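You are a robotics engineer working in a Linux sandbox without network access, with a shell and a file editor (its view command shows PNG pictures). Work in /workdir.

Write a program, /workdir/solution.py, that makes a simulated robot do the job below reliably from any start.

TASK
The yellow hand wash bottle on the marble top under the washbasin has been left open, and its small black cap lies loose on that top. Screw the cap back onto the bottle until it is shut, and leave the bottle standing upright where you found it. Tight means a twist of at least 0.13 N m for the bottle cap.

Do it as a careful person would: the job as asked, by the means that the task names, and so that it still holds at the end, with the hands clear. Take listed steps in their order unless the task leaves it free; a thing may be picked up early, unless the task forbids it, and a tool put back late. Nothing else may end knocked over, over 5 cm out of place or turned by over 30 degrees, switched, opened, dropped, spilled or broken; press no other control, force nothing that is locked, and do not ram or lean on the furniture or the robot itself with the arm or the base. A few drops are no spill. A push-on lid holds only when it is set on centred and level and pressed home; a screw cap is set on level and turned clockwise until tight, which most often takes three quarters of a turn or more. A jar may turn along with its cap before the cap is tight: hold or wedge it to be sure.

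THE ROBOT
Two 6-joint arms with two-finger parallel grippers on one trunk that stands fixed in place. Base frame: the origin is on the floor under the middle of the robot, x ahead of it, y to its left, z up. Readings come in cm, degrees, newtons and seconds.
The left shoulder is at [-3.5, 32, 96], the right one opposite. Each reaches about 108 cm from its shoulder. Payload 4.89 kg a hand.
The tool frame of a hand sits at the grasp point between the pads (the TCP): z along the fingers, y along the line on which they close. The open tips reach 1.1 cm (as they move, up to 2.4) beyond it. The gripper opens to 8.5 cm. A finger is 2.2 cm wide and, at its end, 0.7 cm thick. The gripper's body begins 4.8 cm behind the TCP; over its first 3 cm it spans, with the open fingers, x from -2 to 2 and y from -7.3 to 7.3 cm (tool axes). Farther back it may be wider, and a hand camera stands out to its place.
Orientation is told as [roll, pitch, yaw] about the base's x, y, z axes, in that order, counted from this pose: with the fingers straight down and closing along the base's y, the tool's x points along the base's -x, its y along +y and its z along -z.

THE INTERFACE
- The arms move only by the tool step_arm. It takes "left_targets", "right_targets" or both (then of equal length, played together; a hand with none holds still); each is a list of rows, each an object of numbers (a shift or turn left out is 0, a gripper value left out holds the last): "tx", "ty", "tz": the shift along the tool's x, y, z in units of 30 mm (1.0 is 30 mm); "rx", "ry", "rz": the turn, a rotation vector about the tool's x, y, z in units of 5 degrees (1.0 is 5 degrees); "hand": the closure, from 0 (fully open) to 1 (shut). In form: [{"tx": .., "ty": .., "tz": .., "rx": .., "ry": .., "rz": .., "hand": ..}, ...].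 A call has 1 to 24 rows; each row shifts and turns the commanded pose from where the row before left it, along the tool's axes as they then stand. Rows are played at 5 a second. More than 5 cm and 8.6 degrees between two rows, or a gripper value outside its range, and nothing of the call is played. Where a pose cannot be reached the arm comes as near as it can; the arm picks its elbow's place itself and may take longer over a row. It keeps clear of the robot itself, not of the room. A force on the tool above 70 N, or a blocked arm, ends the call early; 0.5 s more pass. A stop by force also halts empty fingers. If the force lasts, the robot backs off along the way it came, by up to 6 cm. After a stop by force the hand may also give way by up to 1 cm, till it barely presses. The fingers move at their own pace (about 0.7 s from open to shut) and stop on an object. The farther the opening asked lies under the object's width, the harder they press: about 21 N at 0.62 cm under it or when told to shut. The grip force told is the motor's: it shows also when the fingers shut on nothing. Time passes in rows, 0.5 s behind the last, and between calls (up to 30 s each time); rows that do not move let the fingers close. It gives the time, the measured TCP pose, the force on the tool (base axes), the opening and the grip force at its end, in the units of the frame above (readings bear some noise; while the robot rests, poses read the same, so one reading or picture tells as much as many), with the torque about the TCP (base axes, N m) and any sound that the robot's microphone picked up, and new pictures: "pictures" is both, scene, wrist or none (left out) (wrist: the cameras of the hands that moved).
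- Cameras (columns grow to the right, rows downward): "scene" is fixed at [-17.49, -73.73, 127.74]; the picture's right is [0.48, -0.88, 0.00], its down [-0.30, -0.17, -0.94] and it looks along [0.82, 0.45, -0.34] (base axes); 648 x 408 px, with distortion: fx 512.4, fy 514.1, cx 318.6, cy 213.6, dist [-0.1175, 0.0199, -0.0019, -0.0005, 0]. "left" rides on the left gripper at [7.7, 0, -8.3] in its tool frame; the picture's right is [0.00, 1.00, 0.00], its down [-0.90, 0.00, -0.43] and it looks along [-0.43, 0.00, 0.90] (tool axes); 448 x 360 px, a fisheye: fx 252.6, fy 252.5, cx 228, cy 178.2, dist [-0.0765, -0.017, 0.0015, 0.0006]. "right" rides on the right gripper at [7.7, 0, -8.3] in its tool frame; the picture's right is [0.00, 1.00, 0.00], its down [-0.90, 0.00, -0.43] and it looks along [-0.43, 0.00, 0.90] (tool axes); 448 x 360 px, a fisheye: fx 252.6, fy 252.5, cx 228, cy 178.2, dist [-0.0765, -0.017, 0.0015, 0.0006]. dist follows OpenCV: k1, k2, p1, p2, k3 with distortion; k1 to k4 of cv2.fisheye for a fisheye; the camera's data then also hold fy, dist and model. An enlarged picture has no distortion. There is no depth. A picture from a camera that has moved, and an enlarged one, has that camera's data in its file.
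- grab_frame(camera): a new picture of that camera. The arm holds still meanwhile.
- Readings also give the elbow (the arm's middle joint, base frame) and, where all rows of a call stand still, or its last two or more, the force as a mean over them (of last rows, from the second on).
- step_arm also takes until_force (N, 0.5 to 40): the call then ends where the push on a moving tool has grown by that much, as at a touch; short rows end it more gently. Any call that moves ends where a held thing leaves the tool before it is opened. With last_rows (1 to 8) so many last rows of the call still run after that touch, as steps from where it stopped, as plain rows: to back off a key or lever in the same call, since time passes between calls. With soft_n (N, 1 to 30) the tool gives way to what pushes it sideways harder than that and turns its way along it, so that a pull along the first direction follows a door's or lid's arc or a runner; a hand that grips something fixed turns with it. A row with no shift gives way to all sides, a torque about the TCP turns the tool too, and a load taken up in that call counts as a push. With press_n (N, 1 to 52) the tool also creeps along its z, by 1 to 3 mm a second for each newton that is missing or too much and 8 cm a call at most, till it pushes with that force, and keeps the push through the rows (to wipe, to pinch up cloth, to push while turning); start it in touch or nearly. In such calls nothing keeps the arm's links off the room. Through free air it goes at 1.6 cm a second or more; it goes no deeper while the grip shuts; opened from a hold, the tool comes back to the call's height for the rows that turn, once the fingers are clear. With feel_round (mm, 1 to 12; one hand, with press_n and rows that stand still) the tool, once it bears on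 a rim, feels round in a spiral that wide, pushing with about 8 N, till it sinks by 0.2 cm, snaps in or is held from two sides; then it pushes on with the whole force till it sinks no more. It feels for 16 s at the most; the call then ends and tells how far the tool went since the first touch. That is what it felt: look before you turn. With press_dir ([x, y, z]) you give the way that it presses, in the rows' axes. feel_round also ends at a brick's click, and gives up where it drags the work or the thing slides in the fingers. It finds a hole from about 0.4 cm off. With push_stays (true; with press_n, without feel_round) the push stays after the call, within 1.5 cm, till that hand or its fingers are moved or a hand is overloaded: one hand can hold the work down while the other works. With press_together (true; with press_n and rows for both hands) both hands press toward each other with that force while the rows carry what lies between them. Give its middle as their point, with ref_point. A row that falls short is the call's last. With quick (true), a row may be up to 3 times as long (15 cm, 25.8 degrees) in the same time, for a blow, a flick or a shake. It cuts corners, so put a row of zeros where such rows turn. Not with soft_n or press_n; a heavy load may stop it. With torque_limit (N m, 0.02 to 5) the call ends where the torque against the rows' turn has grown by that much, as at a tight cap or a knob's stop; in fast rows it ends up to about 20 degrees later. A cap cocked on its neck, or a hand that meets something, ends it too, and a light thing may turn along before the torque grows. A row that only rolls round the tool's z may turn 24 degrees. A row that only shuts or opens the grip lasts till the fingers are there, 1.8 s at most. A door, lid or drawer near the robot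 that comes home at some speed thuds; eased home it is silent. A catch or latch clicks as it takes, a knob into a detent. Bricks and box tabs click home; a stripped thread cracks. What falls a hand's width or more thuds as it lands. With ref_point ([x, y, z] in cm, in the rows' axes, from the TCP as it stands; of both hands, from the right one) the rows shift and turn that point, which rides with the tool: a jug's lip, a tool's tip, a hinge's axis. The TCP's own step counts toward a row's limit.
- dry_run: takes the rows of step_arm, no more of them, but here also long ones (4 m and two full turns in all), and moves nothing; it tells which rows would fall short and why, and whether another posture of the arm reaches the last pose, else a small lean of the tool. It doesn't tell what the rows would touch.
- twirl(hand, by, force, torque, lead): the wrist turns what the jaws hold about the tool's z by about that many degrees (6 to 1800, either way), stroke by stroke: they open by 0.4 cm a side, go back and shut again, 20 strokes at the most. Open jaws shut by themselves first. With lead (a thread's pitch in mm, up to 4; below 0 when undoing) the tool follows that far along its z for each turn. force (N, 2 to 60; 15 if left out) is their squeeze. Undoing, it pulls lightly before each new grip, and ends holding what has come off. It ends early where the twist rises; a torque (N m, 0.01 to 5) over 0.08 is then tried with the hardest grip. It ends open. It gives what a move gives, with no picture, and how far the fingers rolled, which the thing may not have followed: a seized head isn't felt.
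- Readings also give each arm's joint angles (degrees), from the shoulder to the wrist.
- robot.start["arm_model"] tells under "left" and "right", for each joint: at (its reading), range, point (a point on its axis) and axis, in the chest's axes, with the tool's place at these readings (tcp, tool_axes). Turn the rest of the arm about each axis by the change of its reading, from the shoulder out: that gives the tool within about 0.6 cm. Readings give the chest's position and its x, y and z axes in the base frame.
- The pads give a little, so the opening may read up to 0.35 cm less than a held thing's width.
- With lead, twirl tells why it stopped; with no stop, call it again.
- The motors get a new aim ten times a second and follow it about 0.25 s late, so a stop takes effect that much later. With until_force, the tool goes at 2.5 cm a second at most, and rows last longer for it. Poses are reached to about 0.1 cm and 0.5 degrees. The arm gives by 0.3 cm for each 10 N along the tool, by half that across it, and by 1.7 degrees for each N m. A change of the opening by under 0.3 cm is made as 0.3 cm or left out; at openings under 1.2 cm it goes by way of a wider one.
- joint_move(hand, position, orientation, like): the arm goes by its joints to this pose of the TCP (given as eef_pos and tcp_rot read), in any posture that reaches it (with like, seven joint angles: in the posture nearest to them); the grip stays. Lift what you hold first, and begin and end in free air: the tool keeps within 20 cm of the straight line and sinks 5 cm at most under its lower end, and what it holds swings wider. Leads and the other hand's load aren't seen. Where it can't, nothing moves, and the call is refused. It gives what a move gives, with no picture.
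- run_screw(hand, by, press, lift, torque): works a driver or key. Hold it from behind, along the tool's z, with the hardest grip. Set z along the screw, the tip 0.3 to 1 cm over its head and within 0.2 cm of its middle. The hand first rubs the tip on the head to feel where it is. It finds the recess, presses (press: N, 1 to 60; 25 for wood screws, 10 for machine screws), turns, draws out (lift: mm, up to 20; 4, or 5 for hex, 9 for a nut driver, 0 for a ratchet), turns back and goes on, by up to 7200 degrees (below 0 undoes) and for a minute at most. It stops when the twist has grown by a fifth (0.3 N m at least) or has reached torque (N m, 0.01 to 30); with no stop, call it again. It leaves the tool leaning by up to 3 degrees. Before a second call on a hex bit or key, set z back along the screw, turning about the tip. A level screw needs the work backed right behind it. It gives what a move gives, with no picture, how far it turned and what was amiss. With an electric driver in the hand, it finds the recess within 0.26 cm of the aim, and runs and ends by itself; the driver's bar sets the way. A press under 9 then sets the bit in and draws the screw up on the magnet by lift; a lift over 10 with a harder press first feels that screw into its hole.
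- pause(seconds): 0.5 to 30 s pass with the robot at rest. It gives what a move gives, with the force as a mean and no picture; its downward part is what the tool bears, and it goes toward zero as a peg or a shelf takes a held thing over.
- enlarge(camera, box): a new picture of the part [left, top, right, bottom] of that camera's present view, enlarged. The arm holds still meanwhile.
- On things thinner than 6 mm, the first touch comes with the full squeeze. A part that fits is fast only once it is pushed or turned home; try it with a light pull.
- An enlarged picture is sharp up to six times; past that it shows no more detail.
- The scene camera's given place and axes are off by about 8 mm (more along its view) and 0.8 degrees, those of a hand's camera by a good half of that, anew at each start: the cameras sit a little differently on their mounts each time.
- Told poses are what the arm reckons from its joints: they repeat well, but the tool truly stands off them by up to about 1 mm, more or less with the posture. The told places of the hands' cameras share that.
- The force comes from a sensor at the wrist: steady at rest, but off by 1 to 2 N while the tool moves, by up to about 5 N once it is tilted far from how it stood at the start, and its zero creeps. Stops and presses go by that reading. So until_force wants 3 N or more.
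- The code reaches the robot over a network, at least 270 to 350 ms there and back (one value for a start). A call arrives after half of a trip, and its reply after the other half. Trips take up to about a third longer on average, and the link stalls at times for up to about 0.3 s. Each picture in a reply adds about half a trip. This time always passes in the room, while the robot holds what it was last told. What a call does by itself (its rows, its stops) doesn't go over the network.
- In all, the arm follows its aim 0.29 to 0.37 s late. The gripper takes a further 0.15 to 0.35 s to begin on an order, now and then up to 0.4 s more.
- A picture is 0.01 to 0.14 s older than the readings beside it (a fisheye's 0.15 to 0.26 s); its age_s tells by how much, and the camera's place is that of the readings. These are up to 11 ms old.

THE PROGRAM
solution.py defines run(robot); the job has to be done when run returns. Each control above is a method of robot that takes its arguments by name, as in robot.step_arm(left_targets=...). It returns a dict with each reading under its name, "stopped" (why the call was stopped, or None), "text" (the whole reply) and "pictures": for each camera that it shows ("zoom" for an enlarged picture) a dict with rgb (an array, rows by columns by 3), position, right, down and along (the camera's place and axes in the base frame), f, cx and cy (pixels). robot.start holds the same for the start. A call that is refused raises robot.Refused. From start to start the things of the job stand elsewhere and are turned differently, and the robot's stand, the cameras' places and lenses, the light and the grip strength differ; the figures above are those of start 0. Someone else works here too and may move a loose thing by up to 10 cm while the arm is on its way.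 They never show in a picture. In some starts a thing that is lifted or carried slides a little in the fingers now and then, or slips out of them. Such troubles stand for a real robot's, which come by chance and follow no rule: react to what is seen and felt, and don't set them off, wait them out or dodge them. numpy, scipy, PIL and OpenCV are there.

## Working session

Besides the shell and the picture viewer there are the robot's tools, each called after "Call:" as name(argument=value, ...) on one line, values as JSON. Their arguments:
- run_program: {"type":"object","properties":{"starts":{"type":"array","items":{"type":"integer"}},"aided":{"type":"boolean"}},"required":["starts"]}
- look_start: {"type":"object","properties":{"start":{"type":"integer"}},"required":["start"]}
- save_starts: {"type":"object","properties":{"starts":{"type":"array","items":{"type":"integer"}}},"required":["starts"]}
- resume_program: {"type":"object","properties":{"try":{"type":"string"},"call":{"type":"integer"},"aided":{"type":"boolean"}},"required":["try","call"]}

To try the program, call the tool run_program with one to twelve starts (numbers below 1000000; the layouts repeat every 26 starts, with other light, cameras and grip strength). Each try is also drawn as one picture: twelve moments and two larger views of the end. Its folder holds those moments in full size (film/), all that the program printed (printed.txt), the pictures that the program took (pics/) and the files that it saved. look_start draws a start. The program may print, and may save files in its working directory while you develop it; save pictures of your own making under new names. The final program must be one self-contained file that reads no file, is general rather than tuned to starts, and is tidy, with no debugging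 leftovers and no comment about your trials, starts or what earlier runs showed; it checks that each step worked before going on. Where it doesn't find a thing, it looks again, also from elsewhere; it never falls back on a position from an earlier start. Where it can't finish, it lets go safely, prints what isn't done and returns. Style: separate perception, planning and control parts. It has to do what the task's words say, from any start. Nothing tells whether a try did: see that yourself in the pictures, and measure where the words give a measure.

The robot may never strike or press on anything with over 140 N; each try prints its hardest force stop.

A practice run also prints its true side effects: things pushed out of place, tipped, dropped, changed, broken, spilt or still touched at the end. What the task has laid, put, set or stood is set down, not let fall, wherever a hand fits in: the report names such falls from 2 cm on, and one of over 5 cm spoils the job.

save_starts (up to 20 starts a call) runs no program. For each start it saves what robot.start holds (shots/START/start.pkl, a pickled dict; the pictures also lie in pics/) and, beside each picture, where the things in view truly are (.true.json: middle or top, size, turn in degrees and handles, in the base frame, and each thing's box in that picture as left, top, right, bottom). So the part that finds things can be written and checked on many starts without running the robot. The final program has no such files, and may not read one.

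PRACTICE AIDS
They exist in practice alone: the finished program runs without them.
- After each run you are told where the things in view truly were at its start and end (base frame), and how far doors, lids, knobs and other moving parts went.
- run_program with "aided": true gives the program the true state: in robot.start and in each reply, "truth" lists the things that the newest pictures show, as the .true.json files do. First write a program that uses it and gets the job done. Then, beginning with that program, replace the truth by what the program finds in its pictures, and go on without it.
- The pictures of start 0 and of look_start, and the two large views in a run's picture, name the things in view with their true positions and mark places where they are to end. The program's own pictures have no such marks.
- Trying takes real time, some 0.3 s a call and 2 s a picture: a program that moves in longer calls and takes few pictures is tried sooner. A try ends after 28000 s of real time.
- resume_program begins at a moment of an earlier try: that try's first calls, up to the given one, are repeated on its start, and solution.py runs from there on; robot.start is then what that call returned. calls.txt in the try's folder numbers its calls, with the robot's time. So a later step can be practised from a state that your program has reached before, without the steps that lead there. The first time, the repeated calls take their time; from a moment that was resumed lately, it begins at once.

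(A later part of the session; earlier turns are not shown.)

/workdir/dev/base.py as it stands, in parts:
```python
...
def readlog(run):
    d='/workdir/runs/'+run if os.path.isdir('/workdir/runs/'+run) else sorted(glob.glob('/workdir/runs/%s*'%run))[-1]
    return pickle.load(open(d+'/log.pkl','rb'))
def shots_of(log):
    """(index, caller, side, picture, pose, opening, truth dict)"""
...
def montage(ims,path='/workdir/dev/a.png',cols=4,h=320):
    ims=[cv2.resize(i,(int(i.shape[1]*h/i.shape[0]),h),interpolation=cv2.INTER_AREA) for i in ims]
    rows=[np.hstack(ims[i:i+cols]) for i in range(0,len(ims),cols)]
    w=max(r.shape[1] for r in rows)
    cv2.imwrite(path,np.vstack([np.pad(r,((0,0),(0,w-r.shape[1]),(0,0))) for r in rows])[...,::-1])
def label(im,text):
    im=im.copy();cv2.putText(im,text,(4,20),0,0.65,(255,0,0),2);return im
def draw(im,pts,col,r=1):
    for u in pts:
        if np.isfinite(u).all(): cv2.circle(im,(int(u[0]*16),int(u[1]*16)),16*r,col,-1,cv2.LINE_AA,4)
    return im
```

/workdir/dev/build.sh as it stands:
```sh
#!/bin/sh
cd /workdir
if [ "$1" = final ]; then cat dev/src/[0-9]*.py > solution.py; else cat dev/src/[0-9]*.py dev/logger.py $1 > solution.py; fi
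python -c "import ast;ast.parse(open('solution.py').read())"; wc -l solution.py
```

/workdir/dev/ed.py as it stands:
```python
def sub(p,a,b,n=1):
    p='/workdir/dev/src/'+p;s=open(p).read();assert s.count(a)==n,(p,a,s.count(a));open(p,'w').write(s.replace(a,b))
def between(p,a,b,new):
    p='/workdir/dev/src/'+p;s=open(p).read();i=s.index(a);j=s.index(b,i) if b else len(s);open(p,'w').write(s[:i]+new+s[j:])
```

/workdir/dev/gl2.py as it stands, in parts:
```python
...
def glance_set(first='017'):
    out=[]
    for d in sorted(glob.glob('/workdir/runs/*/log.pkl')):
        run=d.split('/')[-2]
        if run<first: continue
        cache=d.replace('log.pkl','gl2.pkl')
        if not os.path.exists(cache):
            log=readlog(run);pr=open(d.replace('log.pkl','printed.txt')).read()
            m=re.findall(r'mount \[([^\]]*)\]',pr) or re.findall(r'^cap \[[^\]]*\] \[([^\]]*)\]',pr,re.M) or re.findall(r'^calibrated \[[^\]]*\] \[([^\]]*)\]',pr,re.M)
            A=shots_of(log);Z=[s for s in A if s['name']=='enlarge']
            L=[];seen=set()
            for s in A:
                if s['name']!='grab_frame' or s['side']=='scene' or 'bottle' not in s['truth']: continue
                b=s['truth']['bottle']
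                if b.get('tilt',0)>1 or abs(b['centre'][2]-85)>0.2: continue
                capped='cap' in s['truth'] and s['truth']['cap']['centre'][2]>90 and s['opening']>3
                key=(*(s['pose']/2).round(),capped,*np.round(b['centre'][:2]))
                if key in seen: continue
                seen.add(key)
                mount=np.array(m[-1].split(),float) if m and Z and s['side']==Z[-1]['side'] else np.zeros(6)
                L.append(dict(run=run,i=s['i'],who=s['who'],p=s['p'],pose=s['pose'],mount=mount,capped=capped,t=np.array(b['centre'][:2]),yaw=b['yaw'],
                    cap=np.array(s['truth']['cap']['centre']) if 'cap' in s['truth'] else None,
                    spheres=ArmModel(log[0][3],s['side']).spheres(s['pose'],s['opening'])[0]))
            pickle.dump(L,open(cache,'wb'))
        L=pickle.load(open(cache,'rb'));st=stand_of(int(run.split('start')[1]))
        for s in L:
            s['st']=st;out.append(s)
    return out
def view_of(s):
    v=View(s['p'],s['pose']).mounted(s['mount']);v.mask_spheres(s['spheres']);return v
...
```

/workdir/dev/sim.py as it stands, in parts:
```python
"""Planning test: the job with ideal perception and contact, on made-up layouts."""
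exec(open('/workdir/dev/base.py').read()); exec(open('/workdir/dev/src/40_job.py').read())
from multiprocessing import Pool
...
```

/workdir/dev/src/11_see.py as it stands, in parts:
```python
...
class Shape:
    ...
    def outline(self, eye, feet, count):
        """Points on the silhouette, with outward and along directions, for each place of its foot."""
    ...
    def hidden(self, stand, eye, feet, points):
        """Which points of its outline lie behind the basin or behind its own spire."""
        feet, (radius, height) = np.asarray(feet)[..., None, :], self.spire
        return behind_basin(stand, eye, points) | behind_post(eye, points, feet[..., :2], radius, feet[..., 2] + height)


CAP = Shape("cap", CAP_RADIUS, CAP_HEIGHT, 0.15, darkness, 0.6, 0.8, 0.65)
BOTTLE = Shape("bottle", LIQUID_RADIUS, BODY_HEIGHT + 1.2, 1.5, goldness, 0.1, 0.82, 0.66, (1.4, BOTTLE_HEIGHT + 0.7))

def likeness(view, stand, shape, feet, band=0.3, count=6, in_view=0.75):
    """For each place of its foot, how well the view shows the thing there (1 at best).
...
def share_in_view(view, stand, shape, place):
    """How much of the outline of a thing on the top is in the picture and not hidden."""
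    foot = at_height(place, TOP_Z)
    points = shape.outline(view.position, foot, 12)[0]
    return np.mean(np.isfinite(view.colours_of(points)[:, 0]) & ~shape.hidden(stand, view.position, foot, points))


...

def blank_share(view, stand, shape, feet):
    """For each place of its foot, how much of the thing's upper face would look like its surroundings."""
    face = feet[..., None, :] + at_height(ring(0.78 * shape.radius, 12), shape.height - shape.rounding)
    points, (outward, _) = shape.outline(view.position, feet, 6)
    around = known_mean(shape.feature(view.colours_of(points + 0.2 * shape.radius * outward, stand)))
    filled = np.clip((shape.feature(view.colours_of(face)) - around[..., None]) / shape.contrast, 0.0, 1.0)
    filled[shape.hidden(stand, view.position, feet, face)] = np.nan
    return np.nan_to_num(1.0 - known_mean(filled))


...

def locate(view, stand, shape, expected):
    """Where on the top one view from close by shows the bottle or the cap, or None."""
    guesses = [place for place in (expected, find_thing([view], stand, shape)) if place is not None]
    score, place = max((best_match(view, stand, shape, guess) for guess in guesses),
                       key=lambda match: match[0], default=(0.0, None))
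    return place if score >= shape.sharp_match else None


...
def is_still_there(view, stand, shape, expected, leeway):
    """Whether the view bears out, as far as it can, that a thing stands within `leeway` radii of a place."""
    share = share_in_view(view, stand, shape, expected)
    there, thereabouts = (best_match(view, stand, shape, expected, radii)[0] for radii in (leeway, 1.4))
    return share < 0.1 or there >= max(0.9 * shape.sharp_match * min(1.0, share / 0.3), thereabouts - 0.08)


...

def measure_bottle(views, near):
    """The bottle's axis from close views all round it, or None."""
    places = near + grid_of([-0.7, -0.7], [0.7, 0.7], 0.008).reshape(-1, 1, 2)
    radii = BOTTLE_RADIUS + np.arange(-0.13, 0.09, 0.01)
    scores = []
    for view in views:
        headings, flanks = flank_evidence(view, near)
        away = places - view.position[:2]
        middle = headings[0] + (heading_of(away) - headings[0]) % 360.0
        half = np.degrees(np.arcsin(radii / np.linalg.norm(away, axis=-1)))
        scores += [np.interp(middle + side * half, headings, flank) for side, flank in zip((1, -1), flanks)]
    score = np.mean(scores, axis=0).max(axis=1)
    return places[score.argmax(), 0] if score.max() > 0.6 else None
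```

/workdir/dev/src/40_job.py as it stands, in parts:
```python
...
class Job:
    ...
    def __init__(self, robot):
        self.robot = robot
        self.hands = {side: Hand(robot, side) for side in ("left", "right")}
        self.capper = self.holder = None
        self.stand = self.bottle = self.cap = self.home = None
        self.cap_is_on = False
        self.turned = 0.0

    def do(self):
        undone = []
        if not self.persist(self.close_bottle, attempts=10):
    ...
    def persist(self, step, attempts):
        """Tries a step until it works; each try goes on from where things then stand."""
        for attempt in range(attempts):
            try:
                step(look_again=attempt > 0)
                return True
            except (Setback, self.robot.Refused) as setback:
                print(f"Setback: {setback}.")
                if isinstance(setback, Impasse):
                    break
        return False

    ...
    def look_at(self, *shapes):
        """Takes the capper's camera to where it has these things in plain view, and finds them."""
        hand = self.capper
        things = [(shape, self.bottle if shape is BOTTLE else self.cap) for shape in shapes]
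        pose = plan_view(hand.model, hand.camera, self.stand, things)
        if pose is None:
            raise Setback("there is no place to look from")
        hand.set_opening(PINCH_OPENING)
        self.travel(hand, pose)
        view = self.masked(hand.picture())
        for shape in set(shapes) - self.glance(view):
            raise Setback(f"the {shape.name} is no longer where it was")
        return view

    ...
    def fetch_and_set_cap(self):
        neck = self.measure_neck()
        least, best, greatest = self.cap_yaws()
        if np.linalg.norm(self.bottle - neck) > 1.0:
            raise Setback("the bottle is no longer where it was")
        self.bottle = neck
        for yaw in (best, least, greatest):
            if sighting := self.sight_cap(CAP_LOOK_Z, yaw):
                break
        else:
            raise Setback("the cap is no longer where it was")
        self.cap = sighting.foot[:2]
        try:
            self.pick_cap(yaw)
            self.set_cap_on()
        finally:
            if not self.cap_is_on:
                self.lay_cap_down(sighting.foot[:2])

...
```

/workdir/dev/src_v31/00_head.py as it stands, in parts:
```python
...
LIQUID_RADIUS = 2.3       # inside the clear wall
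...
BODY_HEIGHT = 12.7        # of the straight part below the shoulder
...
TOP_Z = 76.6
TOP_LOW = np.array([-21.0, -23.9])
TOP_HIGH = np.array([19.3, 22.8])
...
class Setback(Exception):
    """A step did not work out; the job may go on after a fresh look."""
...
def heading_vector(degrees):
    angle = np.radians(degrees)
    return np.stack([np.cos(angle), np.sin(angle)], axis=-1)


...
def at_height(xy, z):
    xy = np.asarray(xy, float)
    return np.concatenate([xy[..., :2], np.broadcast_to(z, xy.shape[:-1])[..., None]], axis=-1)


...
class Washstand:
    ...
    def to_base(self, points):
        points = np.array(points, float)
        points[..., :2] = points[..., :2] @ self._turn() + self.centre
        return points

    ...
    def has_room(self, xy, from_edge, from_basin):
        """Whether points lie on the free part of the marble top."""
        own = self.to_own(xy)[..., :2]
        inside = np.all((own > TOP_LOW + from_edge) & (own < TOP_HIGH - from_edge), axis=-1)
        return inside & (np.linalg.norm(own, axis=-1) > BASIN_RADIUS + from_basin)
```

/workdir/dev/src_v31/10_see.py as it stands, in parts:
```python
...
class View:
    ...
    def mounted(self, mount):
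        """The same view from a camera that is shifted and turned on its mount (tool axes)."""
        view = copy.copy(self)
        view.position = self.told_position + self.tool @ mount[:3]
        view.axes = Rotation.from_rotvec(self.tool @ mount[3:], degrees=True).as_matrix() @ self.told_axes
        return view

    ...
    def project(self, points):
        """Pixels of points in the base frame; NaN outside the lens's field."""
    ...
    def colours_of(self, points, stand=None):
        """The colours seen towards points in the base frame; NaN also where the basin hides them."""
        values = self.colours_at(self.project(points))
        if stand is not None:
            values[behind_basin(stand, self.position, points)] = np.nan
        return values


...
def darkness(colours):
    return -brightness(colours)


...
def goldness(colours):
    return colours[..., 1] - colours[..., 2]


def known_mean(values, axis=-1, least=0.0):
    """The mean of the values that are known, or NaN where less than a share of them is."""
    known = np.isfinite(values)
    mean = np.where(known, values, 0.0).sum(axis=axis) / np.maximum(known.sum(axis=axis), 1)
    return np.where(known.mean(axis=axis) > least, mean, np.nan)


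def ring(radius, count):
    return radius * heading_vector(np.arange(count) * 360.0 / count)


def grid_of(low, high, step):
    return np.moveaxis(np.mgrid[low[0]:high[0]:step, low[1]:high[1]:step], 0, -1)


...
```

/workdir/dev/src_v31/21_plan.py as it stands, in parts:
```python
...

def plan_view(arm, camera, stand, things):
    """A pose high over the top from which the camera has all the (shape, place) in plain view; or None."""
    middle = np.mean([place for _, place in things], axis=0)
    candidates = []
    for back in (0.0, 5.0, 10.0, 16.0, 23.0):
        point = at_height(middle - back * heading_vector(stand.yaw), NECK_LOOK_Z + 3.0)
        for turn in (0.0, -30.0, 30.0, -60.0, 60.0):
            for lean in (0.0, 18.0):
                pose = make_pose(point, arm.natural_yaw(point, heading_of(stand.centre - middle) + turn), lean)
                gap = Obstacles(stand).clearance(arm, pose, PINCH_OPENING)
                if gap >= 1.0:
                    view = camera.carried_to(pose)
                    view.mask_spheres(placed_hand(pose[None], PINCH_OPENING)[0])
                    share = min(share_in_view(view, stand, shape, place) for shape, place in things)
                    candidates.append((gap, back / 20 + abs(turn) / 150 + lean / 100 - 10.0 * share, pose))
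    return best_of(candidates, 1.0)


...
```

```bash
cd /workdir; cat > dev/m6.py <<'EOF'
exec(open('/workdir/dev/gl2.py').read().split("if __name__")[0])
import warnings;warnings.simplefilter('ignore')
G=[s for s in glance_set('021') if s['cap'] is not None and abs(s['cap'][2]-77.3)<0.1 and 'set_cap_on' not in s['who'] and 'toss' not in s['who']]
D=[]
for s in G:
    v=view_of(s);st=s['st'];c=s['cap'][:2]
    if share_in_view(v,st,CAP,c)<0.6: continue
    pixel=np.linalg.norm(at_height(c,TOP_Z)-v.position)/v.focal[0];band=max(0.1,1.5*pixel/CAP.radius)
    near=c+grid_of([-1.]*2,[1.01]*2,0.07).reshape(-1,2)
    grid=st.to_base(grid_of(TOP_LOW-1,TOP_HIGH+1,0.25).reshape(-1,2));grid=grid[st.has_room(grid,-1.0,-0.3)&(np.linalg.norm(grid-c,axis=1)>2)]
    row={}
    for k,P in (('near',near),('far',grid)):
        feet=at_height(P,TOP_Z);pts,(o,_)=CAP.outline(v.position,feet,12)
        i,u=(darkness(v.colours_of(pts+side*band*CAP.radius*o)) for side in(-1,1))
        d=i-u;d[CAP.hidden(st,v.position,feet,pts)]=np.nan
        sc=np.nansum(np.clip(d/0.4,-1,1),1)/np.maximum(np.isfinite(d).sum(1),0.3*48)
        keep=np.argsort(-sc)[:60];row[k]=d[keep];row[k+'P']=P[keep]
    row['s']=s;D.append(row)
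def sc(d,con): return (np.nansum(np.clip(d/con,-1,1),1)/np.maximum(np.isfinite(d).sum(1),0.3*48))
q=[0,1,5,50,95,99,100]
for con in (0.6,0.5,0.4,0.3):
    T=np.array([sc(d['near'],con).max() for d in D]);F=np.array([sc(d['far'],con).max() for d in D])
    print(con,'true',np.percentile(T,q),'false',np.percentile(F,q),'min margin',np.sort(T-F)[:4])
T=np.array([sc(d['near'],.6).max() for d in D]);F=np.array([sc(d['far'],.6).max() for d in D])
ims=[]
for k,key in [(k,'near') for k in np.argsort(T)[:12]]+[(k,'far') for k in np.argsort(-F)[:12]]:
    d=D[k];s=d['s'];v=view_of(s);p=d[key+'P'][sc(d[key],.6).argmax()];im=cv2.resize(s['p']['rgb'],None,fx=5,fy=5,interpolation=cv2.INTER_CUBIC)
    draw(im,v.project(CAP.outline(v.position,at_height(p,TOP_Z),8)[0])*5+2,(0,255,0) if key=='near' else (255,0,0),1)
    c=(v.project(at_height(p,TOP_Z+.7))*5).astype(int);im=np.pad(im,((160,160),(160,160),(0,0)))
    ims.append(label(im[c[1]:c[1]+320,c[0]:c[0]+320],'%s %.2f'%(s['run'],(T if key=='near' else F)[k])))
montage(ims,cols=6,h=320)
EOF
python dev/m6.py
```

```text
0.6 true [0.69 0.77 0.88 1.   1.   1.   1.  ] false [0.19 0.23 0.26 0.41 0.68 0.84 1.  ] min margin [0.   0.06 0.07 0.13]
0.5 true [0.8  0.87 0.96 1.   1.   1.   1.  ] false [0.23 0.27 0.31 0.48 0.74 0.9  1.  ] min margin [0.   0.04 0.05 0.1 ]
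0.4 true [0.91 0.96 1.   1.   1.   1.   1.  ] false [0.29 0.32 0.38 0.56 0.8  0.96 1.  ] min margin [0.   0.01 0.03 0.03]
0.3 true [0.99 1.   1.   1.   1.   1.   1.  ] false [0.38 0.41 0.47 0.67 0.85 0.97 1.  ] min margin [0.   0.   0.01 0.02]Traceback (most recent call last):
  File "/workdir/dev/m6.py", line 30, in <module>
    ims.append(label(im[c[1]:c[1]+320,c[0]:c[0]+320],'%s %.2f'%(s['run'],(T if key=='near' else F)[k])))
               ~~~~~^^^^^^^^^^^^^^^^^^^^^^^^^^^^^^^^^^^^^^^^^^^^^^^^^^^^^^^^^^^^^^^^^^^^^^^^^^^^^^^^^^^
  File "<string>", line 39, in label
cv2.error: OpenCV(4.12.0) :-1: error: (-5:Bad argument) in function 'putText'
> Overload resolution failed:
>  - Layout of the output array img is incompatible with cv::Mat
>  - Expected Ptr<cv::UMat> for argument 'img'
```

View /workdir/dev/a.png

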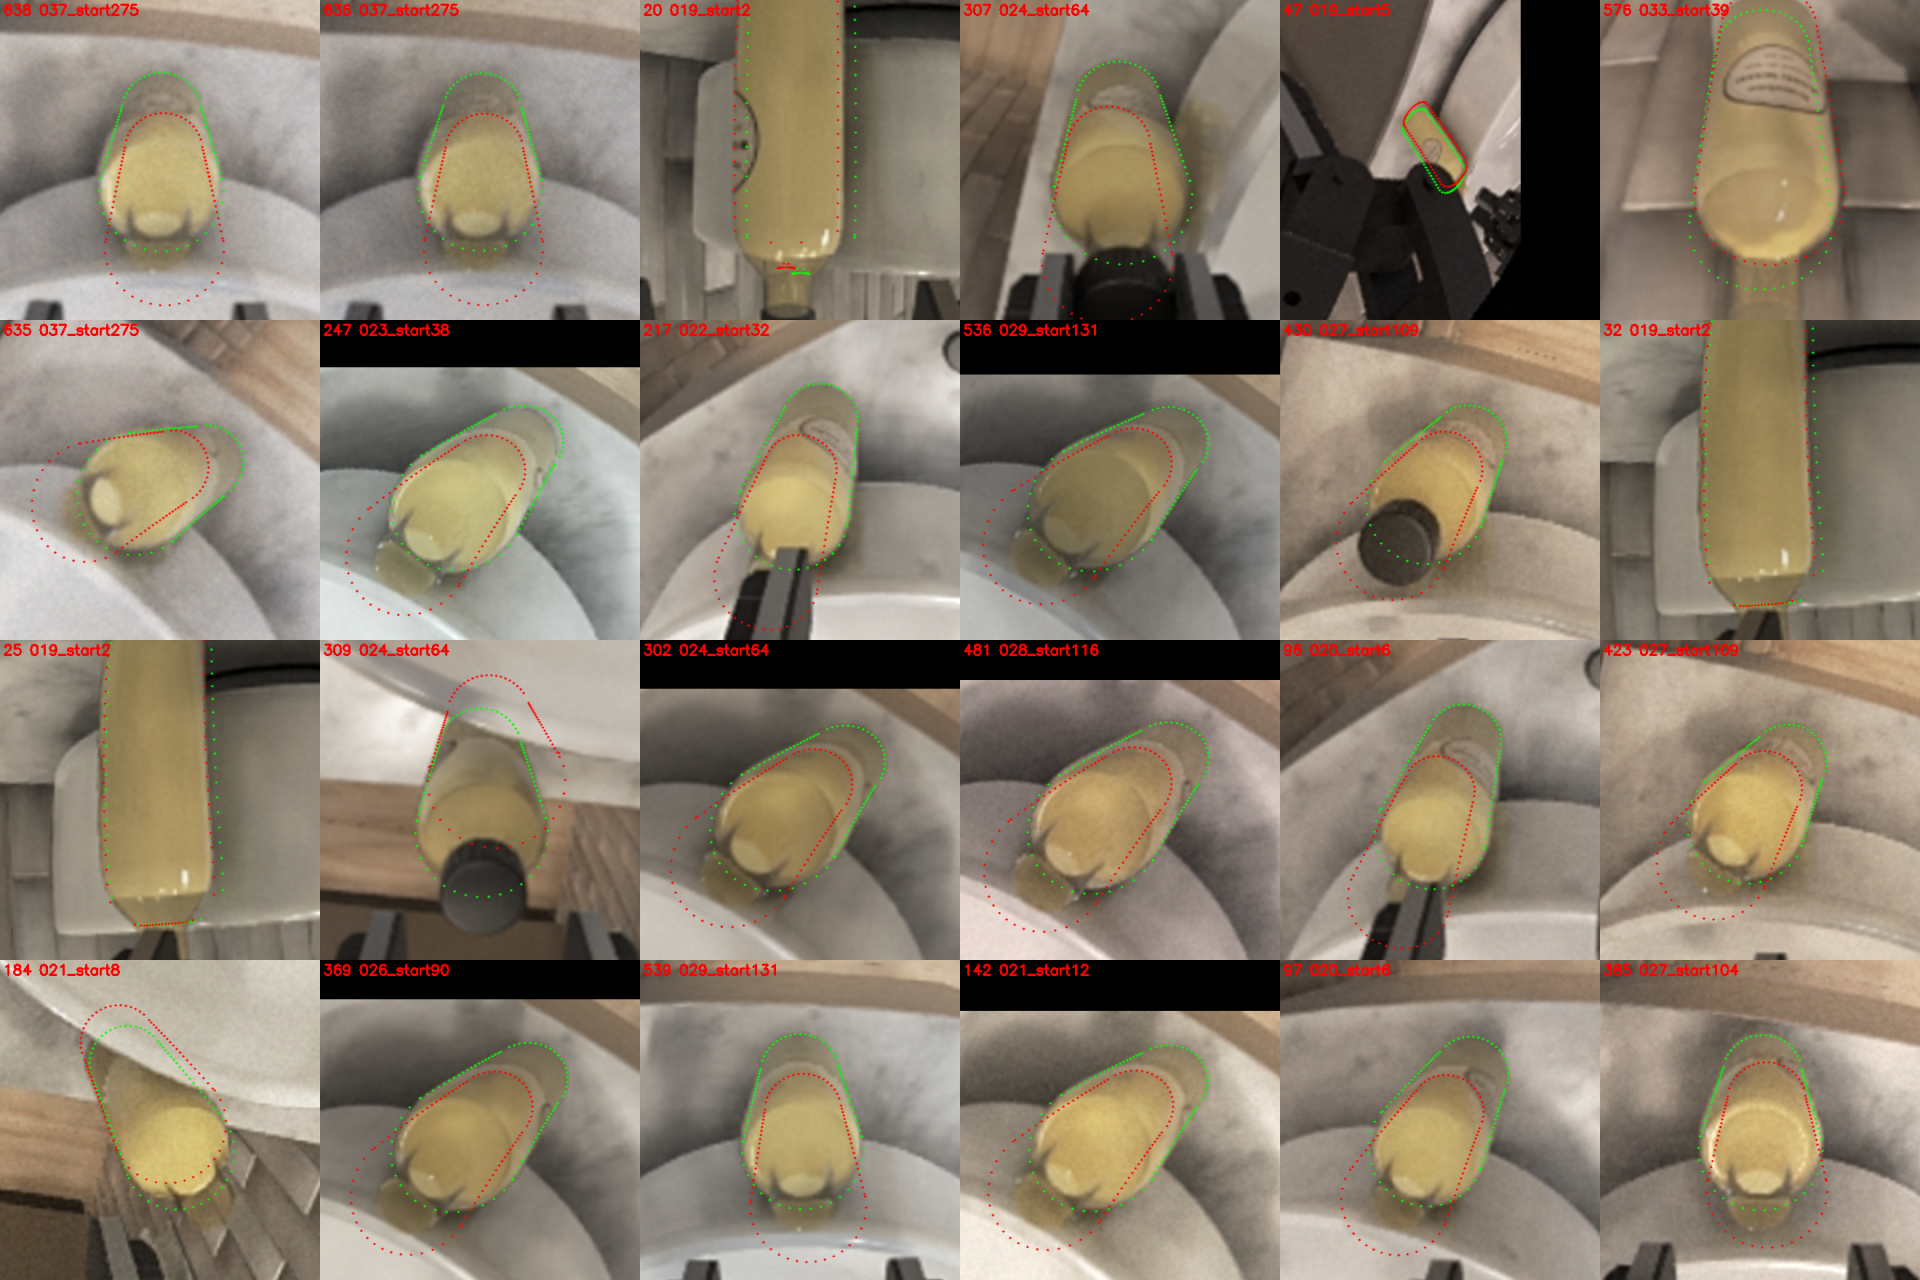

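```bash
cd /workdir; sed -i 's/im=np.pad(im,((160,160),(160,160),(0,0)))/c=np.clip(c,0,[2239,1799]);im=np.pad(im,((160,160),(160,160),(0,0)))/' dev/m6.py; python dev/m6.py
```

```text
0.6 true [0.69 0.77 0.88 1.   1.   1.   1.  ] false [0.19 0.23 0.26 0.41 0.68 0.84 1.  ] min margin [0.   0.06 0.07 0.13]
0.5 true [0.8  0.87 0.96 1.   1.   1.   1.  ] false [0.23 0.27 0.31 0.48 0.74 0.9  1.  ] min margin [0.   0.04 0.05 0.1 ]
0.4 true [0.91 0.96 1.   1.   1.   1.   1.  ] false [0.29 0.32 0.38 0.56 0.8  0.96 1.  ] min margin [0.   0.01 0.03 0.03]
0.3 true [0.99 1.   1.   1.   1.   1.   1.  ] false [0.38 0.41 0.47 0.67 0.85 0.97 1.  ] min margin [0.   0.   0.01 0.02]
```

View /workdir/dev/a.png

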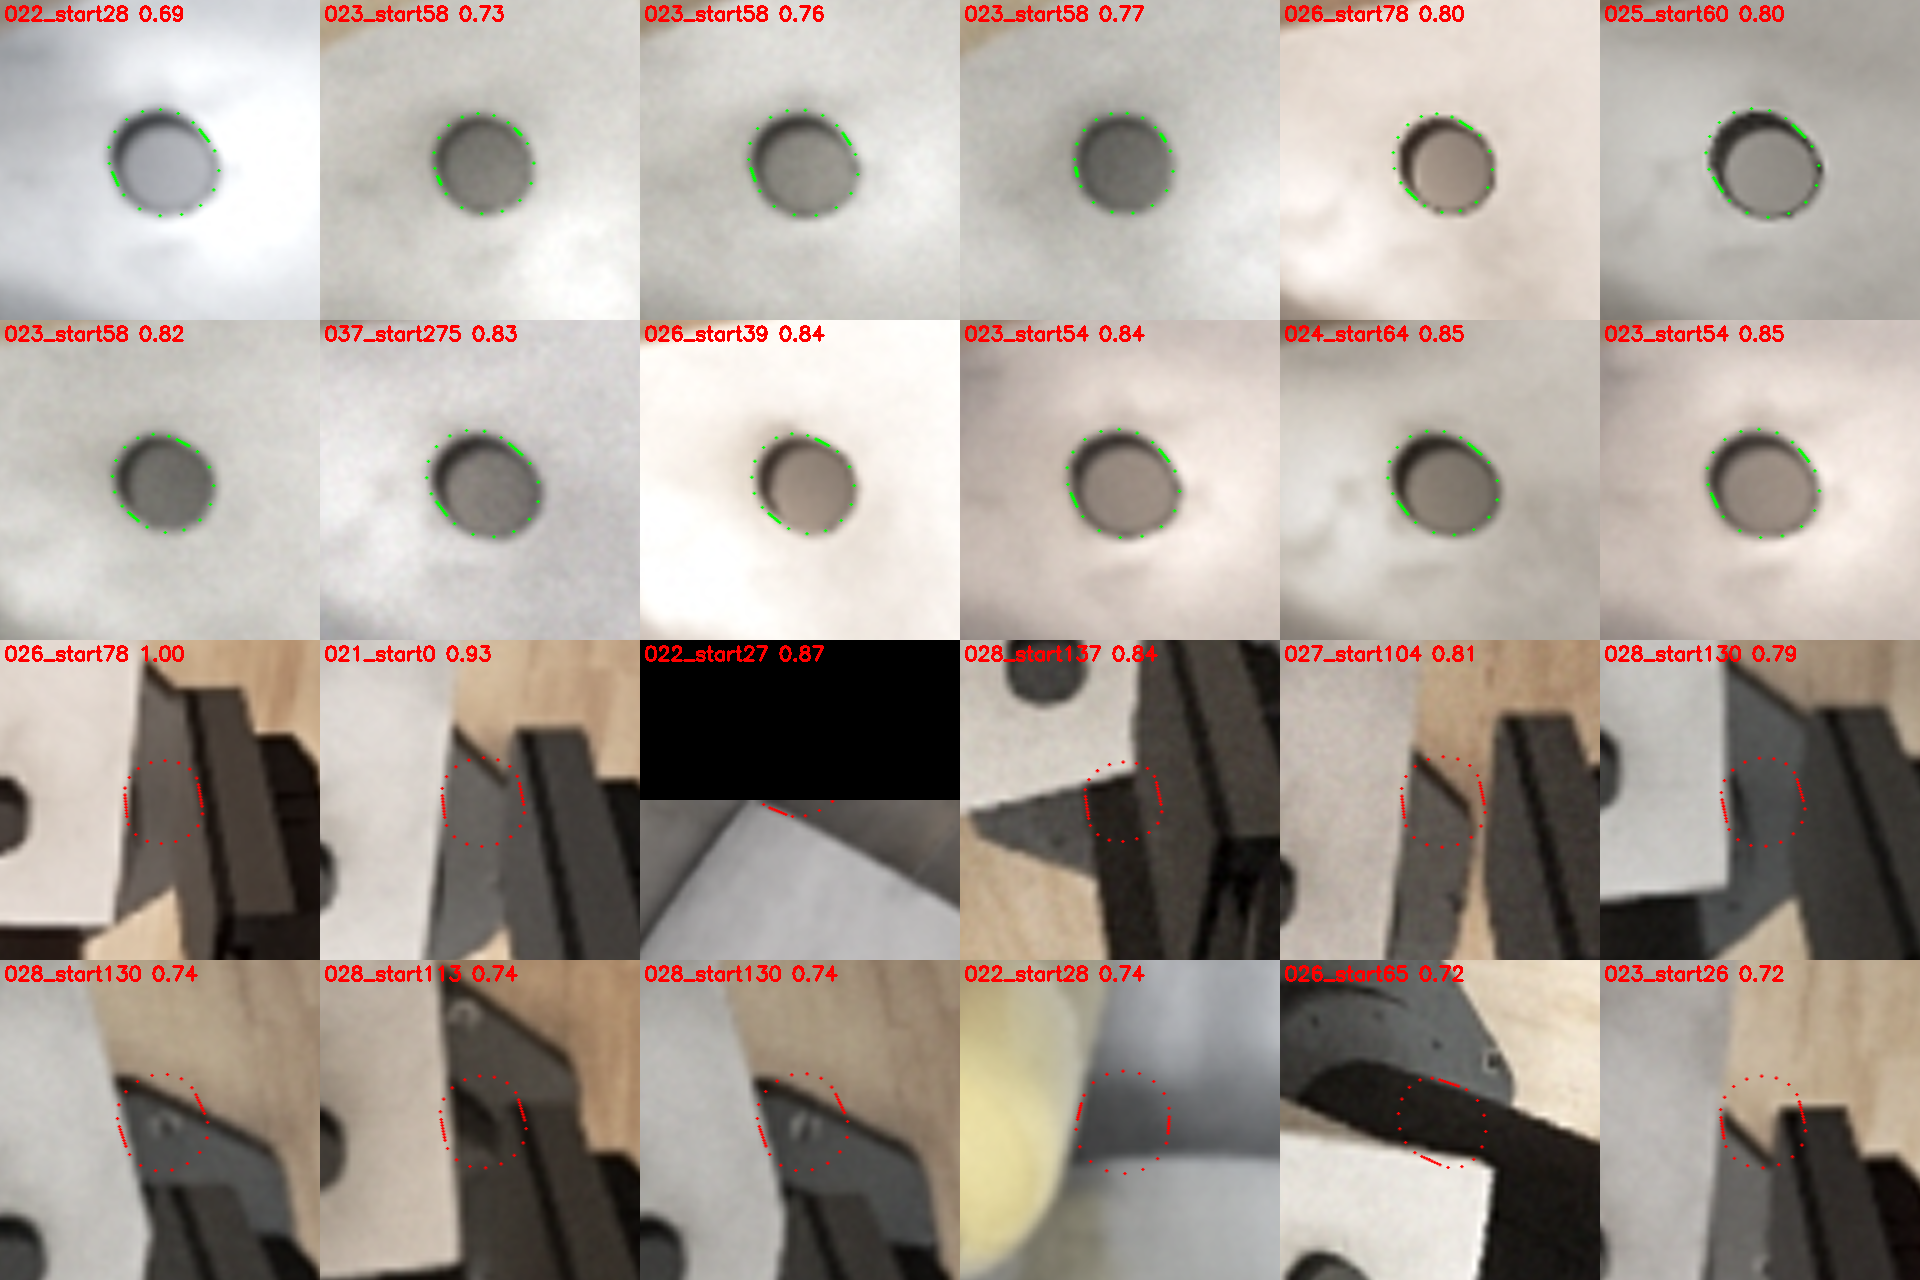

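```bash
cd /workdir; cat > /tmp/e.py <<'EOF'
exec(open('/workdir/dev/ed.py').read())
between('11_see.py','def blank_share(','def locate(','''def missing_liquid(view, stand, feet):
    """For each place of the bottle's foot, how much of the liquid's surface is no yellower than the surroundings."""
    surface = feet[..., None, :] + at_height(ring(0.78 * LIQUID_RADIUS, 12), BODY_HEIGHT - 0.3)
    points, (outward, _) = BOTTLE.outline(view.position, feet, 6)
    around = known_mean(goldness(view.colours_of(points + 0.4 * outward, stand)))
    yellow = np.clip((goldness(view.colours_of(surface)) - around[..., None]) / BOTTLE.contrast, 0.0, 1.0)
    yellow[BOTTLE.hidden(stand, view.position, feet, surface)] = np.nan
    return np.nan_to_num(1.0 - known_mean(yellow))


def best_match(view, stand, shape, near, radii=1.4):
    """The highest sharp-edged likeness within so many radii of a place on the top, and where it is."""
    reach, room = radii * shape.radius, shape.radius - 1.5
    feet = at_height(near + grid_of([-reach] * 2, [reach] * 2, 0.056 * shape.radius).reshape(-1, 2), TOP_Z)
    pixel = np.linalg.norm(at_height(near, TOP_Z) - view.position) / view.focal[0]
    scores = likeness(view, stand, shape, feet, max(0.1, 1.5 * pixel / shape.radius), 12, 0.3)
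    if shape is BOTTLE:
        scores -= missing_liquid(view, stand, feet)
    scores[~stand.has_room(feet, room, room)] = 0.0
    return scores.max(), feet[scores > scores.max() - 0.01, :2].mean(axis=0)


''')
sub('11_see.py','darkness, 0.6, 0.8, 0.65)','darkness, 0.6, 0.8, 0.6)')
sub('11_see.py','goldness, 0.1, 0.82, 0.66, (','goldness, 0.1, 0.82, 0.62, (')
sub('21_plan.py','''def plan_view(arm, camera, stand, things):
    """A pose high over the top from which the camera has all the (shape, place) in plain view; or None."""
''','''def plan_view(arm, camera, stand, things, tried):
    """A pose high over the top from which the camera has all the (shape, place) in plain view; or None.

    Poses unlike those already `tried` are preferred.
    """
''')
sub('21_plan.py','''                    candidates.append((gap, back / 20 + abs(turn) / 150 + lean / 100 - 10.0 * share, pose))
''','''                    is_tried = any(np.all(np.abs(pose - old) < [3, 3, 3, 20, 20, 20]) for old in tried)
                    candidates.append((gap, back / 20 + abs(turn) / 150 + lean / 100 + is_tried - 10.0 * share, pose))
''')
sub('40_job.py','''        self.turned = 0.0

    def do''','''        self.turned = 0.0
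        self.lookouts, self.tried_lookouts = [], []       # all so far, and those up to the last setback

    def do''')
sub('40_job.py','''                print(f"Setback: {setback}.")
''','''                print(f"Setback: {setback}.")
                self.tried_lookouts = list(self.lookouts)
''')
sub('40_job.py','''self.stand, things)
        if pose is None:
            raise Setback("there is no place to look from")
''','''self.stand, things, self.tried_lookouts)
        if pose is None:
            raise Setback("there is no place to look from")
        self.lookouts.append(pose)
''')
EOF
python /tmp/e.py; grep -n "plan_view" dev/*.py | head
cat > dev/m7.py <<'EOF'
exec(open('/workdir/dev/gl2.py').read().split("if __name__")[0])
import warnings;warnings.simplefilter('ignore')
src=open('/workdir/dev/src/11_see.py').read()
exec(src[src.index('def measure_bottle'):].replace('def measure_bottle','def mb').replace('return places[score.argmax(), 0] if score.max() > 0.6 else None','return places[score.argmax(), 0],score.max(),score[np.linalg.norm(places[:,0]-places[score.argmax(),0],axis=1)>0.25].max()'))
R=[]
for d in sorted(glob.glob('/workdir/runs/*/log.pkl')):
    run=d.split('/')[-2]
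    if run<'021': continue
    pr=open(d.replace('log.pkl','printed.txt')).read()
    m=re.findall(r'mount \[([^\]]*)\]',pr) or re.findall(r'^cap \[[^\]]*\] \[([^\]]*)\]',pr,re.M) or re.findall(r'^calibrated \[[^\]]*\] \[([^\]]*)\]',pr,re.M)
    if not m: continue
    N=[s for s in shots_of(readlog(run)) if s['name']=='enlarge' and 'measure_neck' in s['who']][:3]
    if len(N)<3: continue
    mount=np.array(m[-1].split(),float);t=np.array(N[0]['truth']['bottle']['centre'][:2]);near=N[0]['pose'][:2]
    p,a,b=mb([s['view'].mounted(mount) for s in N],near)
    print(run,'near err %.2f err %.2f score %.2f second %.2f'%(np.linalg.norm(near-t),np.linalg.norm(p-t),a,b),flush=True)
EOF
python dev/m7.py | sort -k8 -n | awk 'NR<=14 || NR%8==0'
```

```text
dev/final_v30.py:1013:def plan_view(arm, camera, stand, things):
dev/final_v30.py:1408:        pose = plan_view(hand.model, hand.camera, self.stand, things)
dev/final_v31.py:1028:def plan_view(arm, camera, stand, things):
dev/final_v31.py:1433:        pose = plan_view(hand.model, hand.camera, self.stand, things)
dev/tplan.py:17:        q=plan_view(A,cam,st,th);v=cam.carried_to(q);v.mask_spheres(placed_hand(q[None],3.8)[0]);vw.append([round(float(share_in_view(v,st,*x)),2) for x in th])
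037_start275 near err 2.44 err 2.68 score 0.30 second 0.29
021_start9 near err 0.20 err 0.08 score 0.82 second 0.61
023_start58 near err 0.18 err 0.13 score 0.82 second 0.57
022_start27 near err 0.21 err 0.07 score 0.84 second 0.54
028_start117 near err 0.13 err 0.11 score 0.85 second 0.62
024_start64 near err 0.09 err 0.06 score 0.86 second 0.56
028_start136 near err 0.14 err 0.17 score 0.86 second 0.57
029_start162 near err 0.15 err 0.12 score 0.86 second 0.60
022_start28 near err 0.26 err 0.10 score 0.88 second 0.56
022_start32 near err 0.05 err 0.11 score 0.88 second 0.60
023_start54 near err 0.19 err 0.05 score 0.88 second 0.57
025_start65 near err 0.13 err 0.09 score 0.88 second 0.62
026_start65 near err 0.27 err 0.08 score 0.88 second 0.63
027_start108 near err 0.22 err 0.08 score 0.88 second 0.61
021_start11 near err 0.13 err 0.10 score 0.89 second 0.57
028_start115 near err 0.14 err 0.08 score 0.91 second 0.62
029_start141 near err 0.22 err 0.08 score 0.92 second 0.57
028_start143 near err 0.14 err 0.09 score 0.93 second 0.63
033_start29 near err 0.20 err 0.14 score 0.95 second 0.58
027_start109 near err 0.08 err 0.02 score 0.98 second 0.64
```

```bash
cd /workdir; cat > dev/m8.py <<'EOF'
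exec(open('/workdir/dev/gl2.py').read().split("if __name__")[0])
import warnings;warnings.simplefilter('ignore')
G=glance_set('023');rng=np.random.default_rng(0);n=0;bad=0;t0=time.time()
part=int(sys.argv[1]);errs=[];cerr=[];miss=[0,0,0];tot=0
for s in G[part::2]:
    v=view_of(s);st=s['st'];t=s['t'];who=s['who'].split('<')
    tag=(s['run'],s['i'],who[1],who[2])
    if who[1]=='check_bottle':
        lee=0.3 if s['mount'].any() else 0.5
        if not is_still_there(v,st,BOTTLE,t+0.3*heading_vector(rng.uniform(0,360)),lee): print('NOT STILL',tag)
        tot+=1
        for k,r in enumerate((2,3,6)):
            for _ in range(50):
                e=t+r*heading_vector(rng.uniform(0,360))
                if st.has_room(e,2.0,2.3): break
            if is_still_there(v,st,BOTTLE,e,lee): miss[k]+=1
    elif share_in_view(v,st,BOTTLE,t)>0.4:
        e=locate(v,st,BOTTLE,t+rng.choice([0.5,2,6])*heading_vector(rng.uniform(0,360)))
        errs.append(9 if e is None else np.linalg.norm(e-t))
        if errs[-1]>0.7: print('BOTTLE',tag,errs[-1])
        if s['cap'] is not None and abs(s['cap'][2]-77.3)<0.1 and share_in_view(v,st,CAP,s['cap'][:2])>0.8:
            e=locate(v,st,CAP,s['cap'][:2]+rng.choice([0.5,1,5])*heading_vector(rng.uniform(0,360)))
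            cerr.append(9 if e is None else np.linalg.norm(e-s['cap'][:2]))
            if cerr[-1]>0.8: print('CAP',tag,cerr[-1])
print(len(errs),np.percentile(errs,[50,90,99,100]),len(cerr),np.percentile(cerr,[50,90,99,100]),'moved unnoticed',miss,'of',tot,time.time()-t0)
EOF
(OMP_NUM_THREADS=1 python dev/m8.py 0 > /tmp/a0.txt &  OMP_NUM_THREADS=1 python dev/m8.py 1 > /tmp/a1.txt; wait); cat /tmp/a0.txt /tmp/a1.txt; grep -v ^ok /tmp/sim_real.txt | head; wc -l /tmp/sim_real.txt; pgrep -af sim.py
```

```text
BOTTLE ('028_start115', 6, 'search', 'close_bottle') 0.7016732068925645
162 [0.16 0.32 0.52 0.7 ] 117 [0.21 0.33 0.41 0.78] moved unnoticed [0, 0, 0] of 42 178.49719882011414
154 [0.16 0.31 0.57 0.68] 117 [0.18 0.31 0.42 0.73] moved unnoticed [1, 0, 0] of 50 181.92814469337463
390 /tmp/sim_real.txt
```

```bash
cd /workdir; sh dev/build.sh; cp -r dev/src dev/src_v32
```

```text
1924 solution.py
```

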